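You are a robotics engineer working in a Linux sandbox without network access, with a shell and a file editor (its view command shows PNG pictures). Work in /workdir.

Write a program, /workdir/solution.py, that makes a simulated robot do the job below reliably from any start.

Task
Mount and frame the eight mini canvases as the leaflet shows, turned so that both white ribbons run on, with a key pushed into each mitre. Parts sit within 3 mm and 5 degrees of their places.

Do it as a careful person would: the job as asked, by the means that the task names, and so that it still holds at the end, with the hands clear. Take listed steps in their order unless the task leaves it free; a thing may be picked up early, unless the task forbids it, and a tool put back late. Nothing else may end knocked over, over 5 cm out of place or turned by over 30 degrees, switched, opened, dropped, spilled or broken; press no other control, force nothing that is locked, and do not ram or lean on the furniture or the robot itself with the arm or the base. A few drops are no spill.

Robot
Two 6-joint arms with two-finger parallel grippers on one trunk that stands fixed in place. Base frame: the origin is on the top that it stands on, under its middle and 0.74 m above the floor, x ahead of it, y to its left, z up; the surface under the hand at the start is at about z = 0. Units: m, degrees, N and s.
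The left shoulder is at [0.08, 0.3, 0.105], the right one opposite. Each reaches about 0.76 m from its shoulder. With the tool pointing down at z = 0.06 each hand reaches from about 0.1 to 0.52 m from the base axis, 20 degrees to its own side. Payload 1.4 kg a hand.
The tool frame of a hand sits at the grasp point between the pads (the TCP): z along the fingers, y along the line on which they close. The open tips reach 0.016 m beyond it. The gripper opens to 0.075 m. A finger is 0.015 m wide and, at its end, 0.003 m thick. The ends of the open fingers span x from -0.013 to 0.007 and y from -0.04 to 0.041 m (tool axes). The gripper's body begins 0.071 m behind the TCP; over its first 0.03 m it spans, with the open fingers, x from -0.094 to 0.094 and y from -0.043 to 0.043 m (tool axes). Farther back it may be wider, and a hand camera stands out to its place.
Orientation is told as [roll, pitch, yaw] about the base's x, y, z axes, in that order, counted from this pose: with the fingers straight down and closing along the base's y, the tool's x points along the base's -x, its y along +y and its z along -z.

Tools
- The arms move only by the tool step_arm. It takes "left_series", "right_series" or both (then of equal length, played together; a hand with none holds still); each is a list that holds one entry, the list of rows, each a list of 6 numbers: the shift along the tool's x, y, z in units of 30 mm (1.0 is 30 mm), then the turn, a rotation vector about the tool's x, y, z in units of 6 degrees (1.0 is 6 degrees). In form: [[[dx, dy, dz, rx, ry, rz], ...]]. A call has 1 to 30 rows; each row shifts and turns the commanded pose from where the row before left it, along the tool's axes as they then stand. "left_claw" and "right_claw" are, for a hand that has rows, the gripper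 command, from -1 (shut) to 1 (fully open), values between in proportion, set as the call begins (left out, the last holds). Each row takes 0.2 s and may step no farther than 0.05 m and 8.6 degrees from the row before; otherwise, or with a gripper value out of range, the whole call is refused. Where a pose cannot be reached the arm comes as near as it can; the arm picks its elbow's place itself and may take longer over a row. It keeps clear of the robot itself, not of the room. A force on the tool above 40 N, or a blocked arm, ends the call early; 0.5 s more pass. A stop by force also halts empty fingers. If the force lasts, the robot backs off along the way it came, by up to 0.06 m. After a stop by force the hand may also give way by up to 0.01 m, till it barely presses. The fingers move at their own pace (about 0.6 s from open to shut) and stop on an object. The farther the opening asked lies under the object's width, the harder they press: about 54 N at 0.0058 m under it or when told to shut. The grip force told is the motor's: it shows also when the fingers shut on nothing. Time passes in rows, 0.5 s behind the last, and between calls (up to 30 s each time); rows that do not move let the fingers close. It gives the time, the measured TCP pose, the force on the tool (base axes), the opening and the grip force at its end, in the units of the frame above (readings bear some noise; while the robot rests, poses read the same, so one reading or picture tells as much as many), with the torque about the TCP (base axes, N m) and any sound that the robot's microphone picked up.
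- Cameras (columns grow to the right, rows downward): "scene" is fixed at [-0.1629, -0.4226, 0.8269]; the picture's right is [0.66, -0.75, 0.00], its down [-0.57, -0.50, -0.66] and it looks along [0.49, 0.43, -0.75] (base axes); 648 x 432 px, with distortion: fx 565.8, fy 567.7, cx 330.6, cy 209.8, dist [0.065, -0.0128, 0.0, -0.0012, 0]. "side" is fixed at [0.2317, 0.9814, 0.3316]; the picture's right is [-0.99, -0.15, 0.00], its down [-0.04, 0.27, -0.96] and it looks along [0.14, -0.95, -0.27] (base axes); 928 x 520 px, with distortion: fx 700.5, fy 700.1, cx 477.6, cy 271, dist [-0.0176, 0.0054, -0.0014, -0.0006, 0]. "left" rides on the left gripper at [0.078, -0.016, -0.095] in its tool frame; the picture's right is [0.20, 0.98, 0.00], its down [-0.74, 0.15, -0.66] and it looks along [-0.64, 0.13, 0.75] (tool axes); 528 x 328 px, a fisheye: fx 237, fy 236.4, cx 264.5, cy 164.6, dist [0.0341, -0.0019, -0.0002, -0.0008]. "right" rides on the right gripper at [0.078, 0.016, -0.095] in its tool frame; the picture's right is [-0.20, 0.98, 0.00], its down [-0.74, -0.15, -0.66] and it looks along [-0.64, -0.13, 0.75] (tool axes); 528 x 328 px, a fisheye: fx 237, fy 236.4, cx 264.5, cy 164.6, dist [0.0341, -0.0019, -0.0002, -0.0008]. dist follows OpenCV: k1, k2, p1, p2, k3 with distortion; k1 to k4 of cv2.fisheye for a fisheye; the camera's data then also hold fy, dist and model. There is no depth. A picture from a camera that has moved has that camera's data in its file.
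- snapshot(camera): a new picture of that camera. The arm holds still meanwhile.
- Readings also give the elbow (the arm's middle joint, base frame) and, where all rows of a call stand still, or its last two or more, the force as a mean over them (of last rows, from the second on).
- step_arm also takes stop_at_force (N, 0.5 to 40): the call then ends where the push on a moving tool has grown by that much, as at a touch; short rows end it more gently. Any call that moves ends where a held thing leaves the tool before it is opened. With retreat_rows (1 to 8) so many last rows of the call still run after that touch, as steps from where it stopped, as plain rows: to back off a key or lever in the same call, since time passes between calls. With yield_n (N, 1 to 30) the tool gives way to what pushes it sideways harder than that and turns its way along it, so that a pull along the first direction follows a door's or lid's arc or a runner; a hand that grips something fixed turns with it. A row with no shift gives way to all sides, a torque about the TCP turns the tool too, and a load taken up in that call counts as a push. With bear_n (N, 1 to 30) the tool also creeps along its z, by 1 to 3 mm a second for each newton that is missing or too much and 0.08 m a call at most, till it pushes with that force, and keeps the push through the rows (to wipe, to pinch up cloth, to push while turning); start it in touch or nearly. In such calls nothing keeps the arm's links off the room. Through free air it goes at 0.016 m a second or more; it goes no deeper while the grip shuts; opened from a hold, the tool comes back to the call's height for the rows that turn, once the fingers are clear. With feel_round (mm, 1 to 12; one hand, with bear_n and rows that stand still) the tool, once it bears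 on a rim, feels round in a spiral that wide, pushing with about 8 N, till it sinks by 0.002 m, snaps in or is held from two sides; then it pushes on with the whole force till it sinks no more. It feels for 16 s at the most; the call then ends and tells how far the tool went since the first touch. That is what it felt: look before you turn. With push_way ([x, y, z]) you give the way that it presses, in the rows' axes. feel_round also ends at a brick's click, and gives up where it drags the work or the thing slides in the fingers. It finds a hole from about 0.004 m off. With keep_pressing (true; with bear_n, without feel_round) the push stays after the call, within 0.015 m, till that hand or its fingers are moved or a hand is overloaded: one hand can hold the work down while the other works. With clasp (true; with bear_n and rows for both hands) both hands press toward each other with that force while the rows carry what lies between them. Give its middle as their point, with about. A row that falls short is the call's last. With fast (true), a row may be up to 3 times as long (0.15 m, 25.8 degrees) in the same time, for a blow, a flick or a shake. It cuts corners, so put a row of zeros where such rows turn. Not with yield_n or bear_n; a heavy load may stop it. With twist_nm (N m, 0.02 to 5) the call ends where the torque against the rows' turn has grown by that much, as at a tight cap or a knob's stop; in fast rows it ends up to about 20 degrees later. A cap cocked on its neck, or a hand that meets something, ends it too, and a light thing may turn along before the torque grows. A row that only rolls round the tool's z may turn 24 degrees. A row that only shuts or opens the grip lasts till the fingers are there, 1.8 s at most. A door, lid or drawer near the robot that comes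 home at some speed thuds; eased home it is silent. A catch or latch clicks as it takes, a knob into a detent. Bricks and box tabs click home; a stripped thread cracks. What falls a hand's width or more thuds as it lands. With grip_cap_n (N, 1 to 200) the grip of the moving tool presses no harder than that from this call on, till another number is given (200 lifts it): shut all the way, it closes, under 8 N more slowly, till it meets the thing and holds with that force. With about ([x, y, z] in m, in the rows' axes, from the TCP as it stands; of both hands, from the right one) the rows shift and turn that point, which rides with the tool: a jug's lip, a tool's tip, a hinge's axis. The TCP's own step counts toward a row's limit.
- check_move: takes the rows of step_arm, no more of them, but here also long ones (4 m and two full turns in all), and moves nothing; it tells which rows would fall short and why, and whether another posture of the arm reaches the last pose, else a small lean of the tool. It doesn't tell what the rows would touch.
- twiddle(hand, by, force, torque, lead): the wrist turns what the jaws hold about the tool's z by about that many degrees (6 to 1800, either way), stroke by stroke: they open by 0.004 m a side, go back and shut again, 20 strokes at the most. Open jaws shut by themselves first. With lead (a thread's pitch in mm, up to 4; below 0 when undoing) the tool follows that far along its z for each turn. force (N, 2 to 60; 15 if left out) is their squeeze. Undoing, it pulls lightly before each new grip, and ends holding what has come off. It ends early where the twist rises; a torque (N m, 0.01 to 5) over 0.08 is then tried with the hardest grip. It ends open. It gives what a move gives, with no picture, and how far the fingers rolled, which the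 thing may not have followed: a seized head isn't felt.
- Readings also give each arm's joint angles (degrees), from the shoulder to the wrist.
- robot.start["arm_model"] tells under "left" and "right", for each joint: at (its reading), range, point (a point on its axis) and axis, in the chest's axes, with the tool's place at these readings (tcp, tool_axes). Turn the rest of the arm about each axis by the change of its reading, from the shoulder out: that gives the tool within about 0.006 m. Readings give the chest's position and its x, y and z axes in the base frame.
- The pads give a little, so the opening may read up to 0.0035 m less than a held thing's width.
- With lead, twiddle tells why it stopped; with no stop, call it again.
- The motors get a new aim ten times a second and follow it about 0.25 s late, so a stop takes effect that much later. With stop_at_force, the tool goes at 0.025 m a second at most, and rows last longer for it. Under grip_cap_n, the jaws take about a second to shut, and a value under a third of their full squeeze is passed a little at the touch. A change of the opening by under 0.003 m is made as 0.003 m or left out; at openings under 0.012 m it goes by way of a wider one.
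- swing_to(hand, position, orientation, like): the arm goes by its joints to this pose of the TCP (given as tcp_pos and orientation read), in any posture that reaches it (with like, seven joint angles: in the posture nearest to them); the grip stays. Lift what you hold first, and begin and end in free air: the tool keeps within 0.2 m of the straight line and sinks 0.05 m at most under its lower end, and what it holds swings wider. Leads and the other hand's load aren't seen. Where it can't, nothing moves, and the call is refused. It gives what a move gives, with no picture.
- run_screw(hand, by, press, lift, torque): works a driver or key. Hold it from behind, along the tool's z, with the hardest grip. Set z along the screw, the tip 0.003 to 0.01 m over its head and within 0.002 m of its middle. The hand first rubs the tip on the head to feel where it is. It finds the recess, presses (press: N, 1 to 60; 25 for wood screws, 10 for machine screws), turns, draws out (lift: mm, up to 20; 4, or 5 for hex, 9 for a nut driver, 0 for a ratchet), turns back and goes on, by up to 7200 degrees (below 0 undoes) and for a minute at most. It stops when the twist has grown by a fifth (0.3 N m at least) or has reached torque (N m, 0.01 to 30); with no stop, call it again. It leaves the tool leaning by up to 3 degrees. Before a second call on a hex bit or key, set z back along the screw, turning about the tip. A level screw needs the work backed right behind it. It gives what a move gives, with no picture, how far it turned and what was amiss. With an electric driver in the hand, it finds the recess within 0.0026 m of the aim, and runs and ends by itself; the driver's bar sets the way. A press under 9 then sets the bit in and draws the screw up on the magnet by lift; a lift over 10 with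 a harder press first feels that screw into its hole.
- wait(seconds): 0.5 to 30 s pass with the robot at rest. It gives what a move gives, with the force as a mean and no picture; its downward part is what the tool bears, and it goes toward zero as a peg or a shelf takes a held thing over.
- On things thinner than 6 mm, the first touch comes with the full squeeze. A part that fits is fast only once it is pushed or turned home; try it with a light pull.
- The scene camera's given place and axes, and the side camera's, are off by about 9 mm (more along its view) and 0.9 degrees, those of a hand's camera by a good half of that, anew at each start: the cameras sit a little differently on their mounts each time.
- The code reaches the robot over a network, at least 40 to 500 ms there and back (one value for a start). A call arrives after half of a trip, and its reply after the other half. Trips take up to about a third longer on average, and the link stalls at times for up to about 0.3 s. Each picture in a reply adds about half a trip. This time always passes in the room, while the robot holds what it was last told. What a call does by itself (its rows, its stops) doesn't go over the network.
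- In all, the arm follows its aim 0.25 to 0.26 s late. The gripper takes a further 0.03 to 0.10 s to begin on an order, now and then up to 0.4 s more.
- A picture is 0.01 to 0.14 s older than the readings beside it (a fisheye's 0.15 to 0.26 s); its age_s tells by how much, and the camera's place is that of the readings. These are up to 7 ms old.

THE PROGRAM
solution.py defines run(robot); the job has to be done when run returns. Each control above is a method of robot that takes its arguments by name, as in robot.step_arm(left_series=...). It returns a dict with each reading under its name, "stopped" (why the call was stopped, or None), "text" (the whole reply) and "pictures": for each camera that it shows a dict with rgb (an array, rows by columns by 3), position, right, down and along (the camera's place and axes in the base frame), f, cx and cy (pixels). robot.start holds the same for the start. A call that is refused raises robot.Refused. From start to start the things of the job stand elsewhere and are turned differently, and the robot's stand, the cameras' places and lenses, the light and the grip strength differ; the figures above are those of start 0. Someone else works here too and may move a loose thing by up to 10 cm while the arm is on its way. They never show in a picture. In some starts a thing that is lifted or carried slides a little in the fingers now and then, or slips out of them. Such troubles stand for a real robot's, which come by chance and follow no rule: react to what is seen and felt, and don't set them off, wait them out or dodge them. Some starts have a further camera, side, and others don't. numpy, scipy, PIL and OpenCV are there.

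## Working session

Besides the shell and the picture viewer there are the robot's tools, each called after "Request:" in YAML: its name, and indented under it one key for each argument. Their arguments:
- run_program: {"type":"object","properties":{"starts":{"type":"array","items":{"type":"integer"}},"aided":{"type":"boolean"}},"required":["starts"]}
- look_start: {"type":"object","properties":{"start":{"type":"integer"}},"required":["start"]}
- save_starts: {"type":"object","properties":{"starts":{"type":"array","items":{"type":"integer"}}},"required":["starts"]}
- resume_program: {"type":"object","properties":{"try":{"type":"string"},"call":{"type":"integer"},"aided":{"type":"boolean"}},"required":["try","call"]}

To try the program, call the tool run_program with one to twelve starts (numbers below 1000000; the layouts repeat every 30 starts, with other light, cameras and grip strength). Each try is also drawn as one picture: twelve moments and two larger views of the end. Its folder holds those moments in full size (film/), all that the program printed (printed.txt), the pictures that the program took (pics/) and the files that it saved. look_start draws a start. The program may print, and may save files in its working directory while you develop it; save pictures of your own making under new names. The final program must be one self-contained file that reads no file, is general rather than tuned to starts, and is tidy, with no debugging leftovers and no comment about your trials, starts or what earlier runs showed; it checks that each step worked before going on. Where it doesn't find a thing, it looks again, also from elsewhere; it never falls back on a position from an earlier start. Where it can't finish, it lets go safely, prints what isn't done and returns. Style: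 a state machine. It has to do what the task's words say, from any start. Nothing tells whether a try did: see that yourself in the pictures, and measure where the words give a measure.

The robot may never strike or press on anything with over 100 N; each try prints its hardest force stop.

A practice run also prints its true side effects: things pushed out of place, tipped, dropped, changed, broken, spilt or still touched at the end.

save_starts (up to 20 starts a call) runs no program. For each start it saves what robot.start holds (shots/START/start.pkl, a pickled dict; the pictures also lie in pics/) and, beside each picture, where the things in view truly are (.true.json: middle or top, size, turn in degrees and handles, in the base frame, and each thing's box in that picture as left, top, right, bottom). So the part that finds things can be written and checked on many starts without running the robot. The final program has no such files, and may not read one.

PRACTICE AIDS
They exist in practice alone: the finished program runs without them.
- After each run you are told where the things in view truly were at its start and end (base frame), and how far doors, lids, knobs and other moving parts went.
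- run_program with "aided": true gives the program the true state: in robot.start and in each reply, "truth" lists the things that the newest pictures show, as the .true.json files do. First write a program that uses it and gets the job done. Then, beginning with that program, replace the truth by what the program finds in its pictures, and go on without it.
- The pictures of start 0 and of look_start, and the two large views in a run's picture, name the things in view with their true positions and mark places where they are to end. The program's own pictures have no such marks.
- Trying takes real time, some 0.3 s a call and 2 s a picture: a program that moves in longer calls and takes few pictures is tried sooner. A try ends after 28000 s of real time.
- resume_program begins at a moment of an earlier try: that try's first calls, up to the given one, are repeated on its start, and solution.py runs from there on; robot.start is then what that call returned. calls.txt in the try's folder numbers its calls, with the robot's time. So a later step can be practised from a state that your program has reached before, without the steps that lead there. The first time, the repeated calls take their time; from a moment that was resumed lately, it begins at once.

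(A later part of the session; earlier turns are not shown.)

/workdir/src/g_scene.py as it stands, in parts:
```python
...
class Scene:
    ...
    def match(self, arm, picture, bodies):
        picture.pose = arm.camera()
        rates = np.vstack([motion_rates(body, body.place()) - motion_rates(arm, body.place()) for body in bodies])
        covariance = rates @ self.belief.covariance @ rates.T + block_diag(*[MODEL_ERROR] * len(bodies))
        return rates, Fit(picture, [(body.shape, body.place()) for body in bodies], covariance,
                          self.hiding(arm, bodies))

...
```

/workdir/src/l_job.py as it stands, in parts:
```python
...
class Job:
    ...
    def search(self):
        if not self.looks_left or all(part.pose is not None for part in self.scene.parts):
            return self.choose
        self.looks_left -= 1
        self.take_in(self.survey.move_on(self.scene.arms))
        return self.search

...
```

Request:
run_program:
  starts: [65,89,61,78,75,87,67,73,76,84,62,63]

```text
start 65: the program ran to its end; ended at 998 s after 596 calls; force stops 0; side effects: none; picture: runs/019_start65/film.png
truly, at the start (base frame, m): long frame bar middle [0.464, -0.331, 0.01], turned -91.0 degrees; long frame bar middle [0.51, -0.291, 0.01], turned 90.0 degrees; short frame bar middle [0.167, -0.054, 0.01], turned -11.0 degrees; short frame bar middle [0.322, -0.588, 0.01], turned 174.0 degrees; bow-tie key middle [0.125, -0.137, 0.009], turned -71.0 degrees; bow-tie key middle [0.078, -0.54, 0.009], turned -111.0 degrees; bow-tie key middle [0.294, -0.124, 0.009], turned 77.0 degrees; bow-tie key middle [0.125, -0.348, 0.009], turned 119.0 degrees; purple mini canvas middle [0.469, -0.603, 0.008], turned 64.0 degrees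; blue mini canvas middle [0.423, -0.019, 0.008], turned -88.0 degrees; teal mini canvas middle [0.407, -0.705, 0.008], turned 176.0 degrees; green mini canvas middle [0.132, -0.203, 0.008], turned 51.0 degrees; pink mini canvas middle [0.395, -0.1, 0.008], turned -99.0 degrees; red mini canvas middle [0.245, -0.689, 0.008], turned -68.0 degrees; orange mini canvas middle [0.5, -0.064, 0.008], turned 48.0 degrees; yellow mini canvas middle [0.038, -0.46, 0.008], turned 145.0 degrees
truly, at the end (base frame, m): long frame bar middle [0.402, -0.325, 0.024], turned -90.0 degrees; long frame bar middle [0.237, -0.325, 0.024], turned 90.0 degrees; short frame bar middle [0.32, -0.177, 0.024], turned 0.0 degrees; short frame bar middle [0.32, -0.472, 0.024], turned 180.0 degrees; bow-tie key middle [0.399, -0.181, 0.033], turned -45.0 degrees; bow-tie key middle [0.241, -0.469, 0.033], turned 135.0 degrees; bow-tie key middle [0.24, -0.18, 0.033], turned 45.0 degrees; bow-tie key middle [0.149, -0.347, 0.007], turned 105.0 degrees; purple mini canvas middle [0.353, -0.228, 0.03], turned -90.0 degrees; blue mini canvas middle [0.352, -0.292, 0.03], turned -90.0 degrees; teal mini canvas middle [0.352, -0.357, 0.03], turned -90.0 degrees; green mini canvas middle [0.352, -0.422, 0.03], turned -90.0 degrees; pink mini canvas middle [0.288, -0.228, 0.03], turned -90.0 degrees; red mini canvas middle [0.287, -0.293, 0.03], turned -90.0 degrees; orange mini canvas middle [0.287, -0.357, 0.03], turned -90.0 degrees; yellow mini canvas middle [0.287, -0.422, 0.03], turned -90.0 degrees
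Not done: key

start 89: the program ran to its end; ended at 937 s after 580 calls; force stops 0; side effects: none; picture: runs/019_start89/film.png
truly, at the start (base frame, m): long frame bar middle [0.459, -0.395, 0.01], turned -89.0 degrees; long frame bar middle [0.509, -0.345, 0.01], turned 90.0 degrees; short frame bar middle [0.151, -0.216, 0.01], turned -83.0 degrees; short frame bar middle [0.107, -0.559, 0.01], turned -58.0 degrees; bow-tie key middle [0.457, -0.066, 0.009], turned 150.0 degrees; bow-tie key middle [0.563, -0.656, 0.009], turned 52.0 degrees; bow-tie key middle [0.598, -0.064, 0.009], turned -98.0 degrees; bow-tie key middle [0.205, -0.668, 0.009], turned -57.0 degrees; purple mini canvas middle [0.647, -0.652, 0.008], turned 85.0 degrees; blue mini canvas middle [0.472, -0.131, 0.008], turned 15.0 degrees; teal mini canvas middle [0.373, -0.541, 0.008], turned -119.0 degrees; green mini canvas middle [0.111, -0.065, 0.008], turned -73.0 degrees; pink mini canvas middle [0.486, 0.022, 0.008], turned 0.0 degrees; red mini canvas middle [0.282, -0.624, 0.008], turned 38.0 degrees; orange mini canvas middle [0.393, -0.035, 0.008], turned 108.0 degrees; yellow mini canvas middle [0.407, -0.665, 0.008], turned -45.0 degrees
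truly, at the end (base frame, m): long frame bar middle [0.237, -0.325, 0.024], turned 90.0 degrees; long frame bar middle [0.403, -0.325, 0.024], turned -90.0 degrees; short frame bar middle [0.32, -0.473, 0.024], turned 180.0 degrees; short frame bar middle [0.32, -0.178, 0.024], turned 0.0 degrees; bow-tie key middle [0.4, -0.181, 0.033], turned 134.0 degrees; bow-tie key middle [0.4, -0.47, 0.033], turned 45.0 degrees; bow-tie key middle [0.24, -0.181, 0.033], turned -135.0 degrees; bow-tie key middle [0.241, -0.47, 0.033], turned -43.0 degrees; purple mini canvas middle [0.353, -0.228, 0.03], turned -90.0 degrees; blue mini canvas middle [0.352, -0.293, 0.03], turned -90.0 degrees; teal mini canvas middle [0.352, -0.358, 0.03], turned -90.0 degrees; green mini canvas middle [0.352, -0.422, 0.03], turned -90.0 degrees; pink mini canvas middle [0.288, -0.228, 0.03], turned -90.0 degrees; red mini canvas middle [0.287, -0.293, 0.03], turned -90.0 degrees; orange mini canvas middle [0.288, -0.358, 0.03], turned -90.0 degrees; yellow mini canvas middle [0.288, -0.423, 0.03], turned -90.0 degrees
All canvases, bars and keys are in place.

start 61: the program ran to its end; ended at 1598 s after 1170 calls; force stops 0; side effects: none; picture: runs/019_start61/film.png
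truly, at the start (base frame, m): long frame bar middle [0.469, -0.117, 0.01], turned -90.0 degrees; long frame bar middle [0.517, -0.125, 0.01], turned 90.0 degrees; short frame bar middle [0.232, 0.097, 0.01], turned -7.0 degrees; short frame bar middle [0.277, -0.358, 0.01], turned -166.0 degrees; bow-tie key middle [0.25, 0.187, 0.009], turned 162.0 degrees; bow-tie key middle [0.108, -0.409, 0.009], turned 6.0 degrees; bow-tie key middle [0.395, 0.109, 0.009], turned 82.0 degrees; bow-tie key middle [0.483, -0.445, 0.009], turned 106.0 degrees; purple mini canvas middle [0.449, -0.527, 0.008], turned -59.0 degrees; blue mini canvas middle [0.45, 0.103, 0.008], turned 13.0 degrees; teal mini canvas middle [0.624, -0.472, 0.008], turned -136.0 degrees; green mini canvas middle [0.316, 0.183, 0.008], turned -88.0 degrees; pink mini canvas middle [0.547, 0.18, 0.008], turned 20.0 degrees; red mini canvas middle [0.465, -0.389, 0.008], turned -175.0 degrees; orange mini canvas middle [0.144, 0.173, 0.008], turned -100.0 degrees; yellow mini canvas middle [0.29, -0.492, 0.008], turned 124.0 degrees
truly, at the end (base frame, m): long frame bar middle [0.237, -0.125, 0.024], turned 90.0 degrees; long frame bar middle [0.402, -0.124, 0.024], turned 90.0 degrees; short frame bar middle [0.32, 0.023, 0.024], turned 0.0 degrees; short frame bar middle [0.32, -0.272, 0.024], turned -180.0 degrees; bow-tie key middle [0.264, 0.179, 0.012], turned 99.0 degrees; bow-tie key middle [0.144, -0.545, 0.009], turned -89.0 degrees; bow-tie key middle [0.24, 0.02, 0.033], turned 45.0 degrees; bow-tie key middle [0.24, -0.269, 0.033], turned 135.0 degrees; purple mini canvas middle [0.352, -0.027, 0.03], turned -90.0 degrees; blue mini canvas middle [0.353, -0.092, 0.03], turned -90.0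 degrees; teal mini canvas middle [0.352, -0.157, 0.03], turned -90.0 degrees; green mini canvas middle [0.353, -0.222, 0.03], turned -90.0 degrees; pink mini canvas middle [0.287, -0.027, 0.03], turned -90.0 degrees; red mini canvas middle [0.287, -0.093, 0.03], turned -90.0 degrees; orange mini canvas middle [0.287, -0.157, 0.03], turned -89.0 degrees; yellow mini canvas middle [0.287, -0.222, 0.03], turned -90.0 degrees
Not done: key, key

start 78: the program ran to its end; ended at 611 s after 366 calls; force stops 0; side effects: none; picture: runs/019_start78/film.png
truly, at the start (base frame, m): long frame bar middle [0.47, -0.222, 0.01], turned -88.0 degrees; long frame bar middle [0.517, -0.225, 0.01], turned 90.0 degrees; short frame bar middle [0.333, -0.007, 0.01], turned -1.0 degrees; short frame bar middle [0.337, -0.434, 0.01], turned -180.0 degrees; bow-tie key middle [0.463, 0.083, 0.009], turned 31.0 degrees; bow-tie key middle [0.187, -0.289, 0.009], turned 158.0 degrees; bow-tie key middle [0.32, 0.044, 0.009], turned 142.0 degrees; bow-tie key middle [0.142, -0.31, 0.009], turned -57.0 degrees; purple mini canvas middle [0.377, -0.632, 0.008], turned -166.0 degrees; blue mini canvas middle [0.663, 0.109, 0.008], turned -139.0 degrees; teal mini canvas middle [0.506, -0.636, 0.008], turned -85.0 degrees; green mini canvas middle [0.129, -0.106, 0.008], turned -15.0 degrees; pink mini canvas middle [0.581, 0.056, 0.008], turned -107.0 degrees; red mini canvas middle [0.294, -0.61, 0.008], turned -140.0 degrees; orange mini canvas middle [0.135, -0.002, 0.008], turned -111.0 degrees; yellow mini canvas middle [0.198, -0.488, 0.008], turned 93.0 degrees
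truly, at the end (base frame, m): long frame bar middle [0.47, -0.222, 0.01], turned -88.0 degrees; long frame bar middle [0.517, -0.225, 0.01], turned 90.0 degrees; short frame bar middle [0.333, -0.007, 0.01], turned -1.0 degrees; short frame bar middle [0.337, -0.434, 0.01], turned -180.0 degrees; bow-tie key middle [0.463, 0.083, 0.009], turned 31.0 degrees; bow-tie key middle [0.187, -0.289, 0.009], turned 158.0 degrees; bow-tie key middle [0.32, 0.044, 0.009], turned 142.0 degrees; bow-tie key middle [0.142, -0.31, 0.009], turned -57.0 degrees; purple mini canvas middle [0.352, -0.127, 0.03], turned -90.0 degrees; blue mini canvas middle [0.665, 0.109, 0.008], turned -139.0 degrees; teal mini canvas middle [0.353, -0.258, 0.03], turned -90.0 degrees; green mini canvas middle [0.352, -0.322, 0.03], turned -90.0 degrees; pink mini canvas middle [0.288, -0.127, 0.03], turned -90.0 degrees; red mini canvas middle [0.288, -0.193, 0.03], turned -90.0 degrees; orange mini canvas middle [0.287, -0.257, 0.03], turned -90.0 degrees; yellow mini canvas middle [0.287, -0.322, 0.03], turned -90.0 degrees
Not done: blue canvas, short bar, short bar, long bar, long bar, key, key, key, key

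start 75: the program ran to its end; ended at 995 s after 561 calls; force stops 0; side effects: none; picture: runs/019_start75/film.png
truly, at the start (base frame, m): long frame bar middle [0.458, -0.018, 0.01], turned -89.0 degrees; long frame bar middle [0.509, 0.014, 0.01], turned 88.0 degrees; short frame bar middle [0.376, 0.234, 0.01], turned -8.0 degrees; short frame bar middle [0.308, -0.244, 0.01], turned 11.0 degrees; bow-tie key middle [0.69, 0.265, 0.009], turned 158.0 degrees; bow-tie key middle [0.324, -0.424, 0.009], turned -111.0 degrees; bow-tie key middle [0.249, 0.218, 0.009], turned -176.0 degrees; bow-tie key middle [0.407, -0.447, 0.009], turned -120.0 degrees; purple mini canvas middle [0.228, -0.393, 0.008], turned 82.0 degrees; blue mini canvas middle [0.583, 0.266, 0.008], turned -54.0 degrees; teal mini canvas middle [0.495, -0.334, 0.008], turned 114.0 degrees; green mini canvas middle [0.144, 0.119, 0.008], turned -63.0 degrees; pink mini canvas middle [0.495, 0.341, 0.008], turned 135.0 degrees; red mini canvas middle [0.388, -0.339, 0.008], turned 63.0 degrees; orange mini canvas middle [0.171, 0.35, 0.008], turned -78.0 degrees; yellow mini canvas middle [0.155, -0.205, 0.008], turned 71.0 degrees
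truly, at the end (base frame, m): long frame bar middle [0.402, -0.025, 0.024], turned -90.0 degrees; long frame bar middle [0.237, -0.025, 0.024], turned 90.0 degrees; short frame bar middle [0.32, 0.123, 0.024], turned 0.0 degrees; short frame bar middle [0.32, -0.173, 0.024], turned -180.0 degrees; bow-tie key middle [0.399, 0.12, 0.033], turned -45.0 degrees; bow-tie key middle [0.24, -0.169, 0.033], turned -45.0 degrees; bow-tie key middle [0.24, 0.12, 0.033], turned -135.0 degrees; bow-tie key middle [0.399, -0.17, 0.033], turned 45.0 degrees; purple mini canvas middle [0.352, 0.072, 0.03], turned -90.0 degrees; blue mini canvas middle [0.353, 0.007, 0.03], turned -90.0 degrees; teal mini canvas middle [0.352, -0.058, 0.03], turned -90.0 degrees; green mini canvas middle [0.352, -0.123, 0.03], turned -90.0 degrees; pink mini canvas middle [0.287, 0.073, 0.03], turned -90.0 degrees; red mini canvas middle [0.287, 0.007, 0.03], turned -90.0 degrees; orange mini canvas middle [0.288, -0.058, 0.03], turned -90.0 degrees; yellow mini canvas middle [0.288, -0.123, 0.03], turned -90.0 degrees
All canvases, bars and keys are in place.

start 87: the program ran to its end; ended at 914 s after 588 calls; force stops 0; side effects: none; picture: runs/019_start87/film.png
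truly, at the start (base frame, m): long frame bar middle [0.462, 0.038, 0.01], turned -92.0 degrees; long frame bar middle [0.518, -0.029, 0.01], turned 89.0 degrees; short frame bar middle [0.333, 0.251, 0.01], turned -5.0 degrees; short frame bar middle [0.352, -0.225, 0.01], turned 178.0 degrees; bow-tie key middle [0.465, 0.342, 0.009], turned 27.0 degrees; bow-tie key middle [0.499, 0.262, 0.009], turned 134.0 degrees; bow-tie key middle [0.46, -0.322, 0.009], turned 152.0 degrees; purple mini canvas middle [0.307, -0.299, 0.008], turned 119.0 degrees; blue mini canvas middle [0.147, 0.234, 0.008], turned -36.0 degrees; teal mini canvas middle [0.39, -0.305, 0.008], turned -80.0 degrees; green mini canvas middle [0.173, 0.321, 0.008], turned -110.0 degrees; pink mini canvas middle [0.605, 0.319, 0.008], turned -8.0 degrees; red mini canvas middle [0.199, -0.353, 0.008], turned 73.0 degrees; orange mini canvas middle [0.334, 0.326, 0.008], turned -98.0 degrees; yellow mini canvas middle [0.121, -0.115, 0.008], turned 28.0 degrees; knurled nut middle [0.405, 0.398, 0.02], turned -90.0 degrees
truly, at the end (base frame, m): long frame bar middle [0.403, 0.025, 0.024], turned -90.0 degrees; long frame bar middle [0.237, 0.025, 0.024], turned 90.0 degrees; short frame bar middle [0.32, 0.173, 0.024], turned 0.0 degrees; short frame bar middle [0.32, -0.123, 0.024], turned -180.0 degrees; bow-tie key middle [0.24, 0.169, 0.033], turned 45.0 degrees; bow-tie key middle [0.642, -0.225, 0.009], turned 158.0 degrees; bow-tie key middle [0.399, 0.169, 0.033], turned 135.0 degrees; bow-tie key middle [0.24, -0.12, 0.033], turned -45.0 degrees; purple mini canvas middle [0.352, 0.122, 0.03], turned -90.0 degrees; blue mini canvas middle [0.352, 0.058, 0.03], turned -90.0 degrees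; teal mini canvas middle [0.352, -0.007, 0.03], turned -90.0 degrees; green mini canvas middle [0.352, -0.073, 0.03], turned -90.0 degrees; pink mini canvas middle [0.287, 0.122, 0.03], turned -90.0 degrees; red mini canvas middle [0.288, 0.057, 0.03], turned -90.0 degrees; orange mini canvas middle [0.288, -0.008, 0.03], turned -90.0 degrees; yellow mini canvas middle [0.287, -0.073, 0.03], turned -90.0 degrees
Not done: key

start 67: the program ran to its end; ended at 807 s after 506 calls; force stops 0; side effects: none; picture: runs/019_start67/film.png
truly, at the start (base frame, m): long frame bar middle [0.474, -0.306, 0.01], turned -90.0 degrees; long frame bar middle [0.517, -0.325, 0.01], turned 90.0 degrees; short frame bar middle [0.159, -0.365, 0.01], turned 86.0 degrees; short frame bar middle [0.338, -0.546, 0.01], turned 3.0 degrees; bow-tie key middle [0.508, -0.084, 0.009], turned 164.0 degrees; bow-tie key middle [0.095, -0.438, 0.009], turned -78.0 degrees; bow-tie key middle [0.422, -0.109, 0.009], turned 24.0 degrees; bow-tie key middle [0.611, -0.619, 0.009], turned -56.0 degrees; purple mini canvas middle [0.483, -0.74, 0.008], turned -1.0 degrees; blue mini canvas middle [0.391, -0.031, 0.008], turned 34.0 degrees; teal mini canvas middle [0.495, -0.573, 0.008], turned 24.0 degrees; green mini canvas middle [0.125, -0.154, 0.008], turned 25.0 degrees; pink mini canvas middle [0.574, -0.05, 0.008], turned -117.0 degrees; red mini canvas middle [0.447, -0.657, 0.008], turned 28.0 degrees; orange mini canvas middle [0.258, -0.067, 0.008], turned 113.0 degrees; yellow mini canvas middle [0.177, -0.627, 0.008], turned -110.0 degrees
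truly, at the end (base frame, m): long frame bar middle [0.238, -0.325, 0.024], turned 90.0 degrees; long frame bar middle [0.51, -0.322, 0.01], turned 90.0 degrees; short frame bar middle [0.32, -0.472, 0.024], turned 180.0 degrees; short frame bar middle [0.32, -0.177, 0.024], turned 0.0 degrees; bow-tie key middle [0.508, -0.084, 0.009], turned 164.0 degrees; bow-tie key middle [0.422, -0.109, 0.009], turned 24.0 degrees; bow-tie key middle [0.611, -0.619, 0.009], turned -56.0 degrees; purple mini canvas middle [0.352, -0.228, 0.03], turned -90.0 degrees; blue mini canvas middle [0.352, -0.292, 0.03], turned -90.0 degrees; teal mini canvas middle [0.353, -0.357, 0.03], turned -90.0 degrees; green mini canvas middle [0.352, -0.422, 0.03], turned -90.0 degrees; pink mini canvas middle [0.288, -0.228, 0.03], turned -90.0 degrees; red mini canvas middle [0.288, -0.292, 0.03], turned -90.0 degrees; orange mini canvas middle [0.287, -0.357, 0.03], turned -90.0 degrees; yellow mini canvas middle [0.288, -0.422, 0.03], turned -90.0 degrees; frame backboard middle [0.32, -0.325, 0.019], turned -90.0 degrees
Not done: long bar, key, key, key, key

start 73: the program ran to its end; ended at 2116 s after 1390 calls; force stops 0; side effects: none; picture: runs/019_start73/film.png
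truly, at the start (base frame, m): long frame bar middle [0.46, -0.104, 0.01], turned -87.0 degrees; long frame bar middle [0.516, -0.137, 0.01], turned 89.0 degrees; short frame bar middle [0.31, 0.081, 0.01], turned 0.0 degrees; short frame bar middle [0.425, -0.352, 0.01], turned 177.0 degrees; bow-tie key middle [0.38, 0.181, 0.009], turned 136.0 degrees; bow-tie key middle [0.317, -0.505, 0.009], turned 27.0 degrees; bow-tie key middle [0.644, 0.139, 0.009], turned -34.0 degrees; bow-tie key middle [0.334, -0.458, 0.009], turned -105.0 degrees; purple mini canvas middle [0.185, -0.338, 0.008], turned -81.0 degrees; blue mini canvas middle [0.495, 0.296, 0.008], turned 37.0 degrees; teal mini canvas middle [0.475, -0.471, 0.008], turned -128.0 degrees; green mini canvas middle [0.126, -0.017, 0.008], turned -93.0 degrees; pink mini canvas middle [0.513, 0.197, 0.008], turned 137.0 degrees; red mini canvas middle [0.188, -0.475, 0.008], turned 95.0 degrees; orange mini canvas middle [0.134, 0.172, 0.008], turned -81.0 degrees; yellow mini canvas middle [0.266, -0.423, 0.008], turned 138.0 degrees
truly, at the end (base frame, m): long frame bar middle [0.402, -0.126, 0.024], turned -90.0 degrees; long frame bar middle [0.237, -0.126, 0.024], turned -90.0 degrees; short frame bar middle [0.319, 0.022, 0.024], turned 0.0 degrees; short frame bar middle [0.319, -0.273, 0.024], turned -180.0 degrees; bow-tie key middle [0.377, 0.183, 0.009], turned 137.0 degrees; bow-tie key middle [0.148, -0.496, 0.009], turned -175.0 degrees; bow-tie key middle [0.644, 0.139, 0.009], turned -34.0 degrees; bow-tie key middle [0.186, -0.41, 0.009], turned -145.0 degrees; purple mini canvas middle [0.351, -0.028, 0.03], turned -90.0 degrees; blue mini canvas middle [0.352, -0.093, 0.03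], turned -90.0 degrees; teal mini canvas middle [0.352, -0.159, 0.03], turned -90.0 degrees; green mini canvas middle [0.351, -0.223, 0.03], turned -90.0 degrees; pink mini canvas middle [0.287, -0.028, 0.03], turned -90.0 degrees; red mini canvas middle [0.287, -0.094, 0.03], turned -90.0 degrees; orange mini canvas middle [0.287, -0.158, 0.03], turned -90.0 degrees; yellow mini canvas middle [0.286, -0.223, 0.03], turned -90.0 degrees
Not done: key, key, key, key

start 76: the program ran to its end; ended at 661 s after 367 calls; force stops 0; side effects: none; picture: runs/019_start76/film.png
truly, at the start (base frame, m): long frame bar middle [0.467, 0.086, 0.01], turned -93.0 degrees; long frame bar middle [0.518, 0.074, 0.01], turned 90.0 degrees; short frame bar middle [0.356, 0.299, 0.01], turned -4.0 degrees; short frame bar middle [0.356, -0.156, 0.01], turned -174.0 degrees; bow-tie key middle [0.525, 0.383, 0.009], turned 97.0 degrees; bow-tie key middle [0.307, -0.269, 0.009], turned -164.0 degrees; bow-tie key middle [0.607, 0.45, 0.009], turned -6.0 degrees; bow-tie key middle [0.369, -0.244, 0.009], turned -101.0 degrees; purple mini canvas middle [0.173, -0.309, 0.008], turned 20.0 degrees; blue mini canvas middle [0.402, 0.364, 0.008], turned -92.0 degrees; teal mini canvas middle [0.441, -0.316, 0.008], turned -91.0 degrees; green mini canvas middle [0.17, 0.374, 0.008], turned 74.0 degrees; pink mini canvas middle [0.619, 0.349, 0.008], turned 134.0 degrees; red mini canvas middle [0.064, -0.113, 0.008], turned 39.0 degrees; orange mini canvas middle [0.272, 0.363, 0.008], turned -173.0 degrees; yellow mini canvas middle [0.196, -0.212, 0.008], turned 166.0 degrees
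truly, at the end (base frame, m): long frame bar middle [0.467, 0.086, 0.01], turned -93.0 degrees; long frame bar middle [0.518, 0.074, 0.01], turned 90.0 degrees; short frame bar middle [0.356, 0.299, 0.01], turned -4.0 degrees; short frame bar middle [0.356, -0.156, 0.01], turned -174.0 degrees; bow-tie key middle [0.525, 0.383, 0.009], turned 97.0 degrees; bow-tie key middle [0.307, -0.269, 0.009], turned -164.0 degrees; bow-tie key middle [0.607, 0.45, 0.009], turned -6.0 degrees; bow-tie key middle [0.369, -0.244, 0.009], turned -101.0 degrees; purple mini canvas middle [0.353, 0.172, 0.03], turned -90.0 degrees; blue mini canvas middle [0.353, 0.108, 0.03], turned -90.0 degrees; teal mini canvas middle [0.352, 0.043, 0.03], turned -90.0 degrees; green mini canvas middle [0.352, -0.023, 0.03], turned -90.0 degrees; pink mini canvas middle [0.574, 0.398, 0.008], turned 136.0 degrees; red mini canvas middle [0.287, 0.107, 0.03], turned -89.0 degrees; orange mini canvas middle [0.287, 0.043, 0.03], turned -90.0 degrees; yellow mini canvas middle [0.287, -0.023, 0.03], turned -90.0 degrees
Not done: pink canvas, short bar, short bar, long bar, long bar, key, key, key, key

start 84: the program ran to its end; ended at 843 s after 399 calls; force stops 0; side effects: none; picture: runs/019_start84/film.png
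truly, at the start (base frame, m): long frame bar middle [0.472, 0.193, 0.01], turned -89.0 degrees; long frame bar middle [0.517, 0.175, 0.01], turned 90.0 degrees; short frame bar middle [0.316, 0.384, 0.01], turned 4.0 degrees; short frame bar middle [0.325, -0.064, 0.01], turned 177.0 degrees; bow-tie key middle [0.484, 0.393, 0.009], turned -165.0 degrees; bow-tie key middle [0.047, 0.126, 0.009], turned 102.0 degrees; bow-tie key middle [0.518, 0.44, 0.009], turned -64.0 degrees; bow-tie key middle [0.478, -0.033, 0.009], turned -51.0 degrees; purple mini canvas middle [0.298, -0.149, 0.008], turned 101.0 degrees; blue mini canvas middle [0.457, 0.461, 0.008], turned 153.0 degrees; teal mini canvas middle [0.476, -0.189, 0.008], turned 151.0 degrees; green mini canvas middle [0.144, 0.419, 0.008], turned -5.0 degrees; pink mini canvas middle [0.689, 0.476, 0.008], turned -151.0 degrees; red mini canvas middle [0.48, -0.095, 0.008], turned 157.0 degrees; orange mini canvas middle [0.367, 0.471, 0.008], turned -26.0 degrees; yellow mini canvas middle [0.171, -0.102, 0.008], turned -45.0 degrees
truly, at the end (base frame, m): long frame bar middle [0.472, 0.193, 0.01], turned -89.0 degrees; long frame bar middle [0.517, 0.175, 0.01], turned 90.0 degrees; short frame bar middle [0.316, 0.384, 0.01], turned 4.0 degrees; short frame bar middle [0.325, -0.064, 0.01], turned 177.0 degrees; bow-tie key middle [0.484, 0.393, 0.009], turned -165.0 degrees; bow-tie key middle [0.047, 0.126, 0.009], turned 102.0 degrees; bow-tie key middle [0.518, 0.44, 0.009], turned -64.0 degrees; bow-tie key middle [0.478, -0.033, 0.009], turned -51.0 degrees; purple mini canvas middle [0.352, 0.272, 0.03], turned -90.0 degrees; blue mini canvas middle [0.353, 0.207, 0.03], turned -90.0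 degrees; teal mini canvas middle [0.352, 0.143, 0.03], turned -90.0 degrees; green mini canvas middle [0.352, 0.078, 0.03], turned -90.0 degrees; pink mini canvas middle [0.69, 0.476, 0.008], turned -151.0 degrees; red mini canvas middle [0.288, 0.207, 0.03], turned -90.0 degrees; orange mini canvas middle [0.287, 0.143, 0.03], turned -90.0 degrees; yellow mini canvas middle [0.287, 0.078, 0.03], turned -90.0 degrees
Not done: pink canvas, short bar, short bar, long bar, long bar, key, key, key, key

start 62: the program ran to its end; ended at 1487 s after 705 calls; force stops 0; side effects: none; picture: runs/019_start62/film.png
truly, at the start (base frame, m): long frame bar middle [0.465, -0.125, 0.01], turned -90.0 degrees; long frame bar middle [0.517, -0.125, 0.01], turned 90.0 degrees; short frame bar middle [0.307, 0.079, 0.01], turned 1.0 degrees; short frame bar middle [0.444, -0.416, 0.01], turned -2.0 degrees; bow-tie key middle [0.288, 0.132, 0.009], turned -141.0 degrees; bow-tie key middle [0.315, -0.349, 0.009], turned -116.0 degrees; bow-tie key middle [0.34, 0.14, 0.009], turned -55.0 degrees; bow-tie key middle [0.464, -0.327, 0.009], turned -167.0 degrees; purple mini canvas middle [0.159, -0.337, 0.008], turned 36.0 degrees; blue mini canvas middle [0.416, 0.153, 0.008], turned 167.0 degrees; teal mini canvas middle [0.481, -0.509, 0.008], turned -58.0 degrees; green mini canvas middle [0.117, 0.132, 0.008], turned 12.0 degrees; pink mini canvas middle [0.63, 0.162, 0.008], turned -52.0 degrees; red mini canvas middle [0.228, -0.49, 0.008], turned -6.0 degrees; orange mini canvas middle [0.508, 0.235, 0.008], turned 139.0 degrees; yellow mini canvas middle [0.157, -0.214, 0.008], turned 24.0 degrees
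truly, at the end (base frame, m): long frame bar middle [0.237, -0.125, 0.024], turned 90.0 degrees; long frame bar middle [0.403, -0.125, 0.024], turned -90.0 degrees; short frame bar middle [0.32, -0.273, 0.024], turned -180.0 degrees; short frame bar middle [0.32, 0.023, 0.024], turned 0.0 degrees; bow-tie key middle [0.289, 0.137, 0.012], turned -148.0 degrees; bow-tie key middle [0.24, -0.27, 0.033], turned -45.0 degrees; bow-tie key middle [0.399, 0.019, 0.033], turned -45.0 degrees; bow-tie key middle [0.24, 0.02, 0.033], turned 46.0 degrees; purple mini canvas middle [0.352, -0.028, 0.03], turned -89.0 degrees; blue mini canvas middle [0.352, -0.092, 0.03], turned -91.0 degrees; teal mini canvas middle [0.353, -0.157, 0.03], turned -90.0 degrees; green mini canvas middle [0.352, -0.222, 0.03], turned -90.0 degrees; pink mini canvas middle [0.288, -0.028, 0.03], turned -90.0 degrees; red mini canvas middle [0.287, -0.092, 0.03], turned -90.0 degrees; orange mini canvas middle [0.287, -0.158, 0.03], turned -90.0 degrees; yellow mini canvas middle [0.287, -0.223, 0.03], turned -90.0 degrees
Not done: key

start 63: the program ran to its end; ended at 894 s after 517 calls; force stops 0; side effects: none; picture: runs/019_start63/film.png
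truly, at the start (base frame, m): long frame bar middle [0.465, 0.175, 0.01], turned -90.0 degrees; long frame bar middle [0.509, 0.161, 0.01], turned 90.0 degrees; short frame bar middle [0.341, 0.38, 0.01], turned -3.0 degrees; short frame bar middle [0.154, 0.185, 0.01], turned -95.0 degrees; bow-tie key middle [0.576, 0.416, 0.009], turned -74.0 degrees; bow-tie key middle [0.415, -0.129, 0.009], turned -9.0 degrees; bow-tie key middle [0.527, 0.445, 0.009], turned -17.0 degrees; bow-tie key middle [0.454, -0.199, 0.009], turned 96.0 degrees; purple mini canvas middle [0.345, -0.076, 0.008], turned 117.0 degrees; blue mini canvas middle [0.653, 0.403, 0.008], turned -133.0 degrees; teal mini canvas middle [0.488, -0.084, 0.008], turned 173.0 degrees; green mini canvas middle [0.131, 0.441, 0.008], turned -59.0 degrees; pink mini canvas middle [0.366, 0.453, 0.008], turned 114.0 degrees; red mini canvas middle [0.114, 0.021, 0.008], turned -106.0 degrees; orange mini canvas middle [0.263, 0.451, 0.008], turned -111.0 degrees; yellow mini canvas middle [0.34, -0.186, 0.008], turned 168.0 degrees
truly, at the end (base frame, m): long frame bar middle [0.431, 0.138, 0.033], turned -110.0 degrees; long frame bar middle [0.238, 0.175, 0.024], turned 90.0 degrees; short frame bar middle [0.32, 0.027, 0.024], turned 180.0 degrees; short frame bar middle [0.321, 0.322, 0.024], turned 0.0 degrees; bow-tie key middle [0.576, 0.416, 0.009], turned -74.0 degrees; bow-tie key middle [0.415, -0.129, 0.009], turned -9.0 degrees; bow-tie key middle [0.527, 0.445, 0.009], turned -17.0 degrees; bow-tie key middle [0.454, -0.199, 0.009], turned 96.0 degrees; purple mini canvas middle [0.352, 0.272, 0.03], turned -90.0 degrees; blue mini canvas middle [0.352, 0.207, 0.03], turned -90.0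 degrees; teal mini canvas middle [0.353, 0.143, 0.03], turned -90.0 degrees; green mini canvas middle [0.353, 0.077, 0.03], turned -90.0 degrees; pink mini canvas middle [0.287, 0.272, 0.03], turned -90.0 degrees; red mini canvas middle [0.288, 0.207, 0.03], turned -90.0 degrees; orange mini canvas middle [0.287, 0.142, 0.03], turned -90.0 degrees; yellow mini canvas middle [0.288, 0.077, 0.03], turned -90.0 degrees
Not done: long bar, key, key, key, key
```

```bash
cd /workdir; for s in 78 76 84; do echo "=== $s"; grep -n "" runs/019_start$s/out.txt | awk -F: 'BEGIN{p=0} /DRAG|pink canvas.*STAGE/{p=1} p' | cut -c1-190 | head -48; done
```

```text
=== 78
83:[177 287s] choose -> approach pink canvas (0.582 0.055 0.001 y-107 t0) left cost 1.33 pitch 28 STAGE (0.136 -0.135 0.000 y167 t0) sb0 
84:[180 298s]    LOST pink canvas False
85:[180 298s]    found pink canvas (0.586 0.120 -0.000 y-106 t0) 
86:[180 298s] approach -> choose [-10.78 -61.43 -42.59   0.56   0.33   1.16] 
87:[180 298s] choose -> approach teal canvas (0.512 -0.637 -0.000 y-85 t0) right cost 0.47 pitch 26 DRAG (0.477 -0.617 -0.000 y-85 t0) sb2 
88:[183 310s] approach -> drag [  3.06  -1.03 -48.42   0.64   0.02  -0.68] 
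89:[188 319s]    LOST teal canvas False
90:[189 319s]    found teal canvas (0.505 -0.632 -0.000 y-85 t0) 
91:[189 319s] drag -> search  
92:[189 319s] choose -> approach teal canvas (0.505 -0.632 -0.000 y-85 t0) right cost 0.41 pitch 20 DRAG (0.470 -0.612 -0.000 y-85 t0) sb2 
93:[191 323s] approach -> drag [  0.99  -0.05 -49.59  -0.23  -0.11  -0.44] 
94:[196 334s]    LOST teal canvas False
95:[197 334s] drag -> search  
96:[199 340s] search -> search missing teal 
97:[201 346s]    found teal canvas (0.499 -0.629 0.000 y-85 t0) 
98:[201 346s] search -> search missing  
99:[201 346s] choose -> approach teal canvas (0.499 -0.629 0.000 y-85 t0) right cost 1.47 pitch 28 seat (0.355 -0.259 0.022 y-90 t0) sb2 
100:[203 351s] approach -> descend [  1.94  -2.10 -51.59   0.11  -0.22   0.47] 
101:[205 354s] descend -> grip [ 0.21  0.08  0.27  0.04 -0.02  0.02] 
102:[206 356s] grip -> lift 0.049 
103:[208 358s] lift -> bring  
104:[210 363s] bring -> aim teal canvas (0.354 -0.259 0.062 y-90 t1) right cost 0.01 pitch 28 seat (0.355 -0.259 0.022 y-90 t0) sb2 
105:[217 370s] aim -> press [ 0.34 -0.91  6.22 -0.16 -0.24 -0.12] m0 n1 [-1.6 -0.9 -0.4] 
106:[219 372s] press -> release [ 0.11  0.23  0.47  0.14 -0.15 -0.11] m0 n0 [-1.1  0.1  5.1] 
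107:[222 376s] release -> choose [ 0.21  0.05  0.44 -0.13 -0.27 -0.02] m0 n0 [ 0.1  0.8 -3.6] 
108:[222 376s] choose -> approach pink canvas (0.586 0.120 -0.000 y-105 t0) left cost 1.65 pitch 36 STAGE (0.136 -0.135 0.000 y167 t0) sb1 
109:[225 384s] approach -> descend [  2.25   3.06 -49.17   0.26   0.58  -0.01] 
110:[229 388s] descend -> grip [ 1.62 -1.32 -0.15 -0.37  0.34 -0.19] 
111:[230 390s] grip -> lift 0.0492 
112:[232 392s] lift -> bring  
113:[234 398s] bring -> set_down pink canvas (0.139 -0.137 0.037 y167 t1) left cost 0.85 pitch 36 STAGE (0.136 -0.135 0.000 y167 t0) sb1 
114:[238 404s] set_down -> choose  
115:[238 404s] choose -> approach pink canvas (0.136 -0.136 0.000 y167 t0) right cost 0.01 pitch 0 seat (0.290 -0.129 0.022 y-90 t0) sb1 
116:[241 413s] approach -> descend [ -1.88  -0.75 -51.94  -0.21  -0.07  -0.15] 
117:[243 416s] descend -> grip [-0.24  1.50 -0.86 -0.57 -0.24  0.23] 
118:[244 418s] grip -> lift 0.0492 
119:[246 420s] lift -> bring  
120:[248 425s] bring -> aim pink canvas (0.289 -0.127 0.062 y-90 t0) right cost 0.00 pitch 0 seat (0.290 -0.129 0.022 y-90 t0) sb1 
121:[255 432s] aim -> press [ 0.47 -0.58  5.98 -0.22 -0.97  0.33] m0 n1 [-2.  -1.7  1.3] 
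122:[257 434s] press -> release [-0.48  0.31  0.21  0.35 -0.50  0.32] m0 n0 [1.2 1.5 3.2] 
123:[260 438s] release -> choose [-0.19  0.26  0.38  0.37 -0.34  0.20] m0 n0 [ 0.3  0.4 -2.7] 
124:[260 438s] choose -> approach blue canvas (0.664 0.108 -0.000 y-139 t0) left cost 1.68 pitch 45 DRAG (0.630 0.088 -0.000 y-139 t0) sb0 
125:[263 448s] approach -> drag [ -1.41   3.23 -50.83   0.29   0.08   0.10] 
126:[268 458s]    LOST blue canvas False
127:[269 458s]    found blue canvas (0.664 0.109 0.000 y-138 t0) 
128:[269 458s] drag -> search  
129:[269 458s] choose -> approach blue canvas (0.664 0.109 0.000 y-138 t0) left cost 1.68 pitch 45 DRAG (0.630 0.089 0.000 y-138 t0) sb0 
130:[271 460s] approach -> drag [  1.43   1.69 -48.28  -0.56   0.36  -0.10] 
=== 76
119:[251 466s] choose -> approach pink canvas (0.615 0.351 0.000 y134 t0) left cost 1.85 pitch 43 STAGE (0.131 -0.053 0.000 y99 t0) sb0 
120:[254 478s] approach -> descend [ -3.92  -3.47 -51.39   0.01   0.26   0.16] 
121:[262 488s] descend -> search [-20.93   4.23 -18.16   0.83   0.69  -0.57] 
122:[262 488s] choose -> approach pink canvas (0.615 0.350 -0.000 y134 t0) left cost 0.65 pitch 26 DRAG (0.575 0.350 -0.000 y134 t0) sb1 
123:[264 495s] approach -> drag [ -1.70   2.72 -47.14  -0.56  -0.05  -0.23] 
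124:[269 506s]    LOST pink canvas False
125:[270 506s]    found pink canvas (0.607 0.350 -0.000 y134 t0) 
126:[270 506s] drag -> search  
127:[270 506s] choose -> approach pink canvas (0.607 0.350 -0.000 y134 t0) left cost 0.57 pitch 26 DRAG (0.567 0.350 -0.000 y134 t0) sb1 
128:[272 508s] approach -> drag [ -0.24  -0.74 -52.77   0.35   0.21   0.14] 
129:[277 519s]    LOST pink canvas False
130:[278 519s]    found pink canvas (0.600 0.348 -0.000 y134 t0) 
131:[278 519s] drag -> search  
132:[278 519s] choose -> approach pink canvas (0.600 0.348 -0.000 y134 t0) left cost 0.48 pitch 26 DRAG (0.580 0.382 -0.000 y134 t0) sb1 
133:[280 522s] approach -> drag [  0.44   1.23 -46.48  -0.42   0.19  -0.30] 
134:[285 531s]    LOST pink canvas False
135:[286 531s]    found pink canvas (0.597 0.357 -0.001 y134 t0) 
136:[286 531s] drag -> search  
137:[286 531s] choose -> approach pink canvas (0.597 0.357 -0.001 y134 t0) left cost 0.48 pitch 26 DRAG (0.557 0.357 -0.001 y134 t0) sb1 
138:[288 533s] approach -> drag [  1.36   0.18 -50.65   0.16   0.51   0.37] 
139:[293 544s]    LOST pink canvas False
140:[294 544s]    found pink canvas (0.589 0.357 -0.000 y135 t0) 
141:[294 544s] drag -> search  
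142:[294 544s] choose -> approach pink canvas (0.589 0.357 -0.000 y135 t0) left cost 0.49 pitch 26 DRAG (0.589 0.397 -0.000 y135 t0) sb2 
143:[296 547s] approach -> drag [ -1.13  -1.10 -51.54   0.45  -0.04  -0.55] 
144:[301 556s]    LOST pink canvas False
145:[302 556s] drag -> search  
146:[304 559s]    found pink canvas (0.591 0.366 -0.000 y134 t0) 
147:[304 559s] search -> search missing  
148:[304 559s] choose -> approach pink canvas (0.591 0.366 -0.000 y134 t0) left cost 0.47 pitch 26 DRAG (0.556 0.346 -0.000 y134 t0) sb3 
149:[306 563s] approach -> drag [ -3.45   0.53 -48.51  -0.48   0.10  -0.61] 
150:[311 573s]    LOST pink canvas False
151:[312 573s]    found pink canvas (0.586 0.361 -0.000 y135 t0) 
152:[312 573s] drag -> search  
153:[312 573s] choose -> approach pink canvas (0.586 0.361 -0.000 y135 t0) left cost 0.40 pitch 20 DRAG (0.551 0.341 -0.000 y135 t0) sb4 
154:[314 576s] approach -> drag [  3.15   3.27 -50.44  -0.04  -0.06   0.34] 
155:[319 587s]    LOST pink canvas False
156:[320 587s] drag -> search  
157:[322 590s]    found pink canvas (0.580 0.357 -0.000 y136 t0) 
158:[322 590s] search -> search missing  
159:[322 590s] choose -> approach pink canvas (0.580 0.357 -0.000 y136 t0) left cost 0.47 pitch 26 DRAG (0.580 0.397 -0.000 y136 t0) sb5 
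160:[324 594s] approach -> drag [ -2.10   0.42 -50.03  -0.11  -0.17  -0.36] 
161:[329 602s]    LOST pink canvas False
162:[330 602s] drag -> search  
163:[332 606s] search -> search missing pink 
164:[334 609s]    found pink canvas (0.582 0.366 -0.000 y135 t0) 
165:[334 609s] search -> search missing  
166:[334 609s] choose -> approach pink canvas (0.582 0.366 -0.000 y135 t0) left cost 0.42 pitch 20 DRAG (0.562 0.400 -0.000 y135 t0) sb6 
=== 84
99:[211 368s] choose -> approach pink canvas (0.693 0.470 -0.000 y-151 t0) left cost 3.02 pitch 51 DRAG (0.659 0.490 -0.000 y-151 t0) sb0 
100:[213 375s] approach -> drag [  1.04  -1.11 -50.72  -0.07   0.31  -0.25] 
101:[218 387s]    LOST pink canvas False
102:[219 387s] drag -> search  
103:[221 393s]    found pink canvas (0.692 0.470 -0.000 y-151 t0) 
104:[221 393s] search -> search missing  
105:[221 393s] choose -> approach pink canvas (0.692 0.470 -0.000 y-151 t0) left cost 2.93 pitch 51 DRAG (0.657 0.490 -0.000 y-151 t0) sb0 
106:[223 399s] approach -> drag [ -0.97  -3.91 -51.46  -0.21   0.38   0.66] 
107:[228 411s]    LOST pink canvas False
108:[229 411s] drag -> search  
109:[231 417s]    found pink canvas (0.693 0.470 0.000 y-151 t0) 
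110:[231 417s] search -> search missing  
111:[231 417s] choose -> approach pink canvas (0.693 0.470 0.000 y-151 t0) left cost 3.01 pitch 51 DRAG (0.658 0.490 0.000 y-151 t0) sb0 
112:[233 424s] approach -> drag [ -0.91   1.75 -51.57  -0.26  -0.12  -0.86] 
113:[238 436s]    LOST pink canvas False
114:[239 436s] drag -> search  
115:[241 441s]    found pink canvas (0.693 0.470 -0.000 y-152 t0) 
116:[241 441s] search -> search missing  
117:[241 441s] choose -> approach pink canvas (0.693 0.470 -0.000 y-152 t0) left cost 2.99 pitch 51 DRAG (0.658 0.490 -0.000 y-152 t0) sb0 
118:[243 446s] approach -> drag [ -3.65  -2.76 -50.92  -0.16  -0.20   0.25] 
119:[248 458s]    LOST pink canvas False
120:[249 458s] drag -> search  
121:[251 464s] search -> search missing pink 
122:[254 473s]    found pink canvas (0.692 0.473 -0.000 y-151 t0) 
123:[254 473s] search -> search missing  
124:[254 473s] choose -> approach pink canvas (0.692 0.473 -0.000 y-151 t0) left cost 2.99 pitch 51 DRAG (0.657 0.493 -0.000 y-151 t0) sb1 
125:[256 479s] approach -> drag [  0.18  -1.44 -49.94  -0.04   0.04  -0.52] 
126:[261 491s]    LOST pink canvas False
127:[262 491s] drag -> search  
128:[264 495s]    found pink canvas (0.692 0.471 -0.000 y-152 t0) 
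129:[264 495s] search -> search missing  
130:[264 495s] choose -> approach pink canvas (0.692 0.471 -0.000 y-152 t0) left cost 3.01 pitch 51 DRAG (0.658 0.491 -0.000 y-152 t0) sb2 
131:[266 500s] approach -> drag [ -1.91  -4.12 -50.48   0.00   0.33   0.59] 
132:[271 513s]    LOST pink canvas False
133:[272 513s] drag -> search  
134:[274 518s]    found pink canvas (0.693 0.470 -0.000 y-151 t0) 
135:[274 518s] search -> search missing  
136:[274 518s] choose -> approach pink canvas (0.693 0.470 -0.000 y-151 t0) left cost 2.97 pitch 51 DRAG (0.658 0.490 -0.000 y-151 t0) sb3 
137:[276 524s] approach -> drag [  3.26  -1.51 -51.03  -0.02   0.82  -0.80] 
138:[281 537s]    LOST pink canvas False
139:[282 537s] drag -> search  
140:[284 543s]    found pink canvas (0.692 0.471 0.000 y-151 t0) 
141:[284 543s] search -> search missing  
142:[284 543s] choose -> approach pink canvas (0.692 0.471 0.000 y-151 t0) left cost 2.97 pitch 51 DRAG (0.658 0.491 0.000 y-151 t0) sb4 
143:[286 550s] approach -> drag [  1.06   1.30 -51.36  -0.15  -0.22  -0.77] 
144:[291 563s]    LOST pink canvas False
145:[292 563s] drag -> search  
146:[295 573s] search -> search missing pink 
```

```bash
cd /workdir && cat > dev/brief.py <<'E'
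"""brief.py tag [from [to]] : log without the routine lines"""
import sys,re,glob
d=sorted(glob.glob('/workdir/runs/*'+sys.argv[1]))[-1]; a=int(sys.argv[2]) if len(sys.argv)>2 else 0; b=int(sys.argv[3]) if len(sys.argv)>3 else 1e9
full=len(sys.argv)>4
for l in open(d+'/out.txt'):
    m=re.match(r'\[(\d+) ',l)
    if m and not a<=int(m[1])<=b: continue
    if not full and re.search(r'approach -> descend|descend -> grip|grip -> lift|lift -> bring|release -> choose|aim -> press|bring -> aim|press -> release|search -> search|bring -> set_down|set_down -> choose|drag -> search|approach -> drag',l): continue
    if not full and 'found' in l and m and int(m[1])<45: continue
    print(l.rstrip().replace(' canvas','').replace('choose -> approach','>').replace('-0.000','0').replace('0.000','0')[:170])
E
python dev/brief.py 019_start89 | head -70
```

```text
[4 9s] wake -> find_board
[6 14s] find_board -> calibrate (0.327 -0.328 0 y2 t0)
[11 26s] calibrate -> search
[36 93s] > red (0.291 -0.626 0 y39 t0) right cost 0.01 pitch 0 seat (0.291 -0.295 0.022 y-89 t0) sb0
[58 128s] > green (0.112 -0.070 0 y-72 t0) right cost 0.02 pitch 0 seat (0.358 -0.424 0.022 y-89 t0) sb0
[81 161s] > teal (0.380 -0.542 0 y-118 t0) right cost 0.02 pitch 0 seat (0.357 -0.359 0.022 y-89 t0) sb0
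[102 189s] > orange (0.393 -0.036 0 y108 t0) right cost 0.02 pitch 0 seat (0.292 -0.360 0.022 y-89 t0) sb0
[129 230s] > blue (0.473 -0.130 0 y16 t0) right cost 0.20 pitch 10 seat (0.356 -0.294 0.022 y-89 t0) sb0
[150 261s] > yellow (0.416 -0.665 0 y-44 t0) right cost 0.60 pitch 20 seat (0.293 -0.425 0.022 y-89 t0) sb0
[175 293s] > pink (0.484 0.022 0 y1 t0) left cost 1.02 pitch 20 STAGE (0.161 -0.006 0 y-59 t0) sb0
[189 323s] > pink (0.159 -0.007 0 y-59 t0) right cost 0.01 pitch 0 seat (0.290 -0.230 0.022 y-89 t0) sb0
[213 360s] > purple (0.655 -0.648 0 y86 t0) right cost 2.53 pitch 52 DRAG (0.635 -0.614 0 y86 t0) sb0
[220 376s]    LOST purple False
[221 376s]    found purple (0.655 -0.647 0 y85 t0)
[221 376s] > purple (0.655 -0.647 0 y85 t0) right cost 2.03 pitch 52 DRAG (0.621 -0.627 0 y85 t0) sb0
[228 390s]    LOST purple False
[229 390s]    found purple (0.654 -0.647 0 y85 t0)
[229 390s] > purple (0.654 -0.647 0 y85 t0) right cost 2.01 pitch 52 DRAG (0.619 -0.627 0 y85 t0) sb0
[236 404s]    LOST purple False
[237 404s]    found purple (0.653 -0.645 0 y86 t0)
[237 404s] > purple (0.653 -0.645 0 y86 t0) right cost 1.99 pitch 52 DRAG (0.618 -0.625 0 y86 t0) sb0
[244 418s]    LOST purple False
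[245 418s]    found purple (0.651 -0.644 0 y86 t0)
[245 418s] > purple (0.651 -0.644 0 y86 t0) right cost 1.98 pitch 52 DRAG (0.616 -0.624 0 y86 t0) sb1
[252 431s]    LOST purple False
[253 431s]    found purple (0.649 -0.642 0 y86 t0)
[253 431s] > purple (0.649 -0.642 0 y86 t0) right cost 2.00 pitch 52 DRAG (0.614 -0.622 0 y86 t0) sb2
[260 445s]    LOST purple False
[261 445s]    found purple (0.647 -0.641 0 y86 t0)
[261 445s] > purple (0.647 -0.641 0 y86 t0) right cost 2.38 pitch 54 DRAG (0.627 -0.606 0 y86 t0) sb3
[268 459s]    LOST purple False
[274 474s]    found purple (0.645 -0.638 0 y86 t0)
[274 474s] > purple (0.645 -0.638 0 y86 t0) right cost 2.34 pitch 54 DRAG (0.625 -0.604 0 y86 t0) sb4
[282 494s]    LOST purple False
[285 497s]    found purple (0.644 -0.636 0 y86 t0)
[285 497s] > purple (0.644 -0.636 0 y86 t0) right cost 2.29 pitch 54 DRAG (0.624 -0.601 0 y86 t0) sb5
[292 512s]    LOST purple False
[296 521s]    found purple (0.642 -0.631 0 y86 t0)
[296 521s] > purple (0.642 -0.631 0 y86 t0) right cost 2.22 pitch 54 DRAG (0.608 -0.611 0 y86 t0) sb6
[303 537s]    LOST purple False
[306 540s]    found purple (0.637 -0.627 0 y86 t0)
[306 540s] > purple (0.637 -0.627 0 y86 t0) right cost 2.14 pitch 54 DRAG (0.602 -0.607 0 y86 t0) sb7
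[313 556s]    LOST purple False
[314 556s]    found purple (0.632 -0.622 0 y86 t0)
[314 556s] > purple (0.632 -0.622 0 y86 t0) right cost 2.85 pitch 48 STAGE (0.155 -0.027 0 y-123 t0) sb8
[321 570s]    MOVED purple held [ 10.17   0.23  21.60 -94.85 -94.94  48.11]
[328 586s] > purple (0.151 -0.027 0 y-123 t0) right cost 0.39 pitch 0 seat (0.355 -0.229 0.022 y-89 t0) sb8
[354 622s] choose -> inspect
[356 626s] inspect -> choose pu0.3/0.2 bl0.3/0.0 te0.5/0.3 gr0.4/0.1 pi0.4/0.6 re0.3/0.3 or0.6/0.2 ye0.6/0.4
[356 626s] > short bar (0.114 -0.563 0 y-57 t0) right cost 0.01 pitch 0 seat (0.322 -0.179 0.014 y1 t0) sb0
[381 660s] > short bar (0.153 -0.221 0 y-82 t0) right cost 0.33 pitch 10 seat (0.326 -0.474 0.014 y-179 t0) sb0
[406 695s] choose -> inspect
[408 698s] inspect -> choose pu0.3/0.3 bl0.3/0.0 te0.5/0.2 gr0.4/0.2 pi0.4/0.4 re0.4/0.3 or0.7/0.2 ye0.6/0.4 sh0.3/0.4 sh0.4/0.1
[408 698s] > long bar (0.463 -0.395 0 y-88 t0) right cost 0.03 pitch 0 seat (0.241 -0.328 0.014 y91 t0) sb0
[429 731s] > long bar (0.513 -0.344 0 y91 t0) right cost 0.66 pitch 10 seat (0.406 -0.326 0.014 y-89 t0) sb0
[465 782s] choose -> inspect
[467 786s] inspect -> choose pu0.4/0.2 bl0.3/0.1 te0.6/0.2 gr0.5/0.1 pi0.2/0.4 re0.5/0.2 or0.6/0.2 ye0.5/0.3 sh0.4/0.4 sh0.5/0.2 lo0.4/0.9 lo0.3/0.2
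[467 786s] > key (0.214 -0.670 0 y124 t0) right cost 0.01 pitch 0 seat (0.246 -0.472 0.028 y136 t0) sb0
[506 832s] > key (0.457 -0.066 0 y-29 t0) right cost 0.32 pitch 10 seat (0.401 -0.181 0.028 y-44 t0) sb0
[529 862s] > key (0.572 -0.654 0 y-128 t0) right cost 1.69 pitch 43 STAGE (0.123 -0.010 0 y-19 t0) sb0
[550 892s] > key (0.598 -0.062 0 y-96 t0) right cost 1.70 pitch 43 STAGE (0.123 -0.010 0 y-19 t0) sb0
[575 925s] choose -> inspect
[579 934s] inspect -> None pu0.6/0.1 bl0.4/0.1 te0.6/0.2 gr0.5/0.1 pi0.6/0.4 re0.6/0.2 or0.8/0.2 ye0.7/0.2 sh0.3/0.4 sh0.3/0.4 lo0.2/0.4 lo0.3/0.5 ke0.9/0.4 ke1.0/0.2 ke0
```

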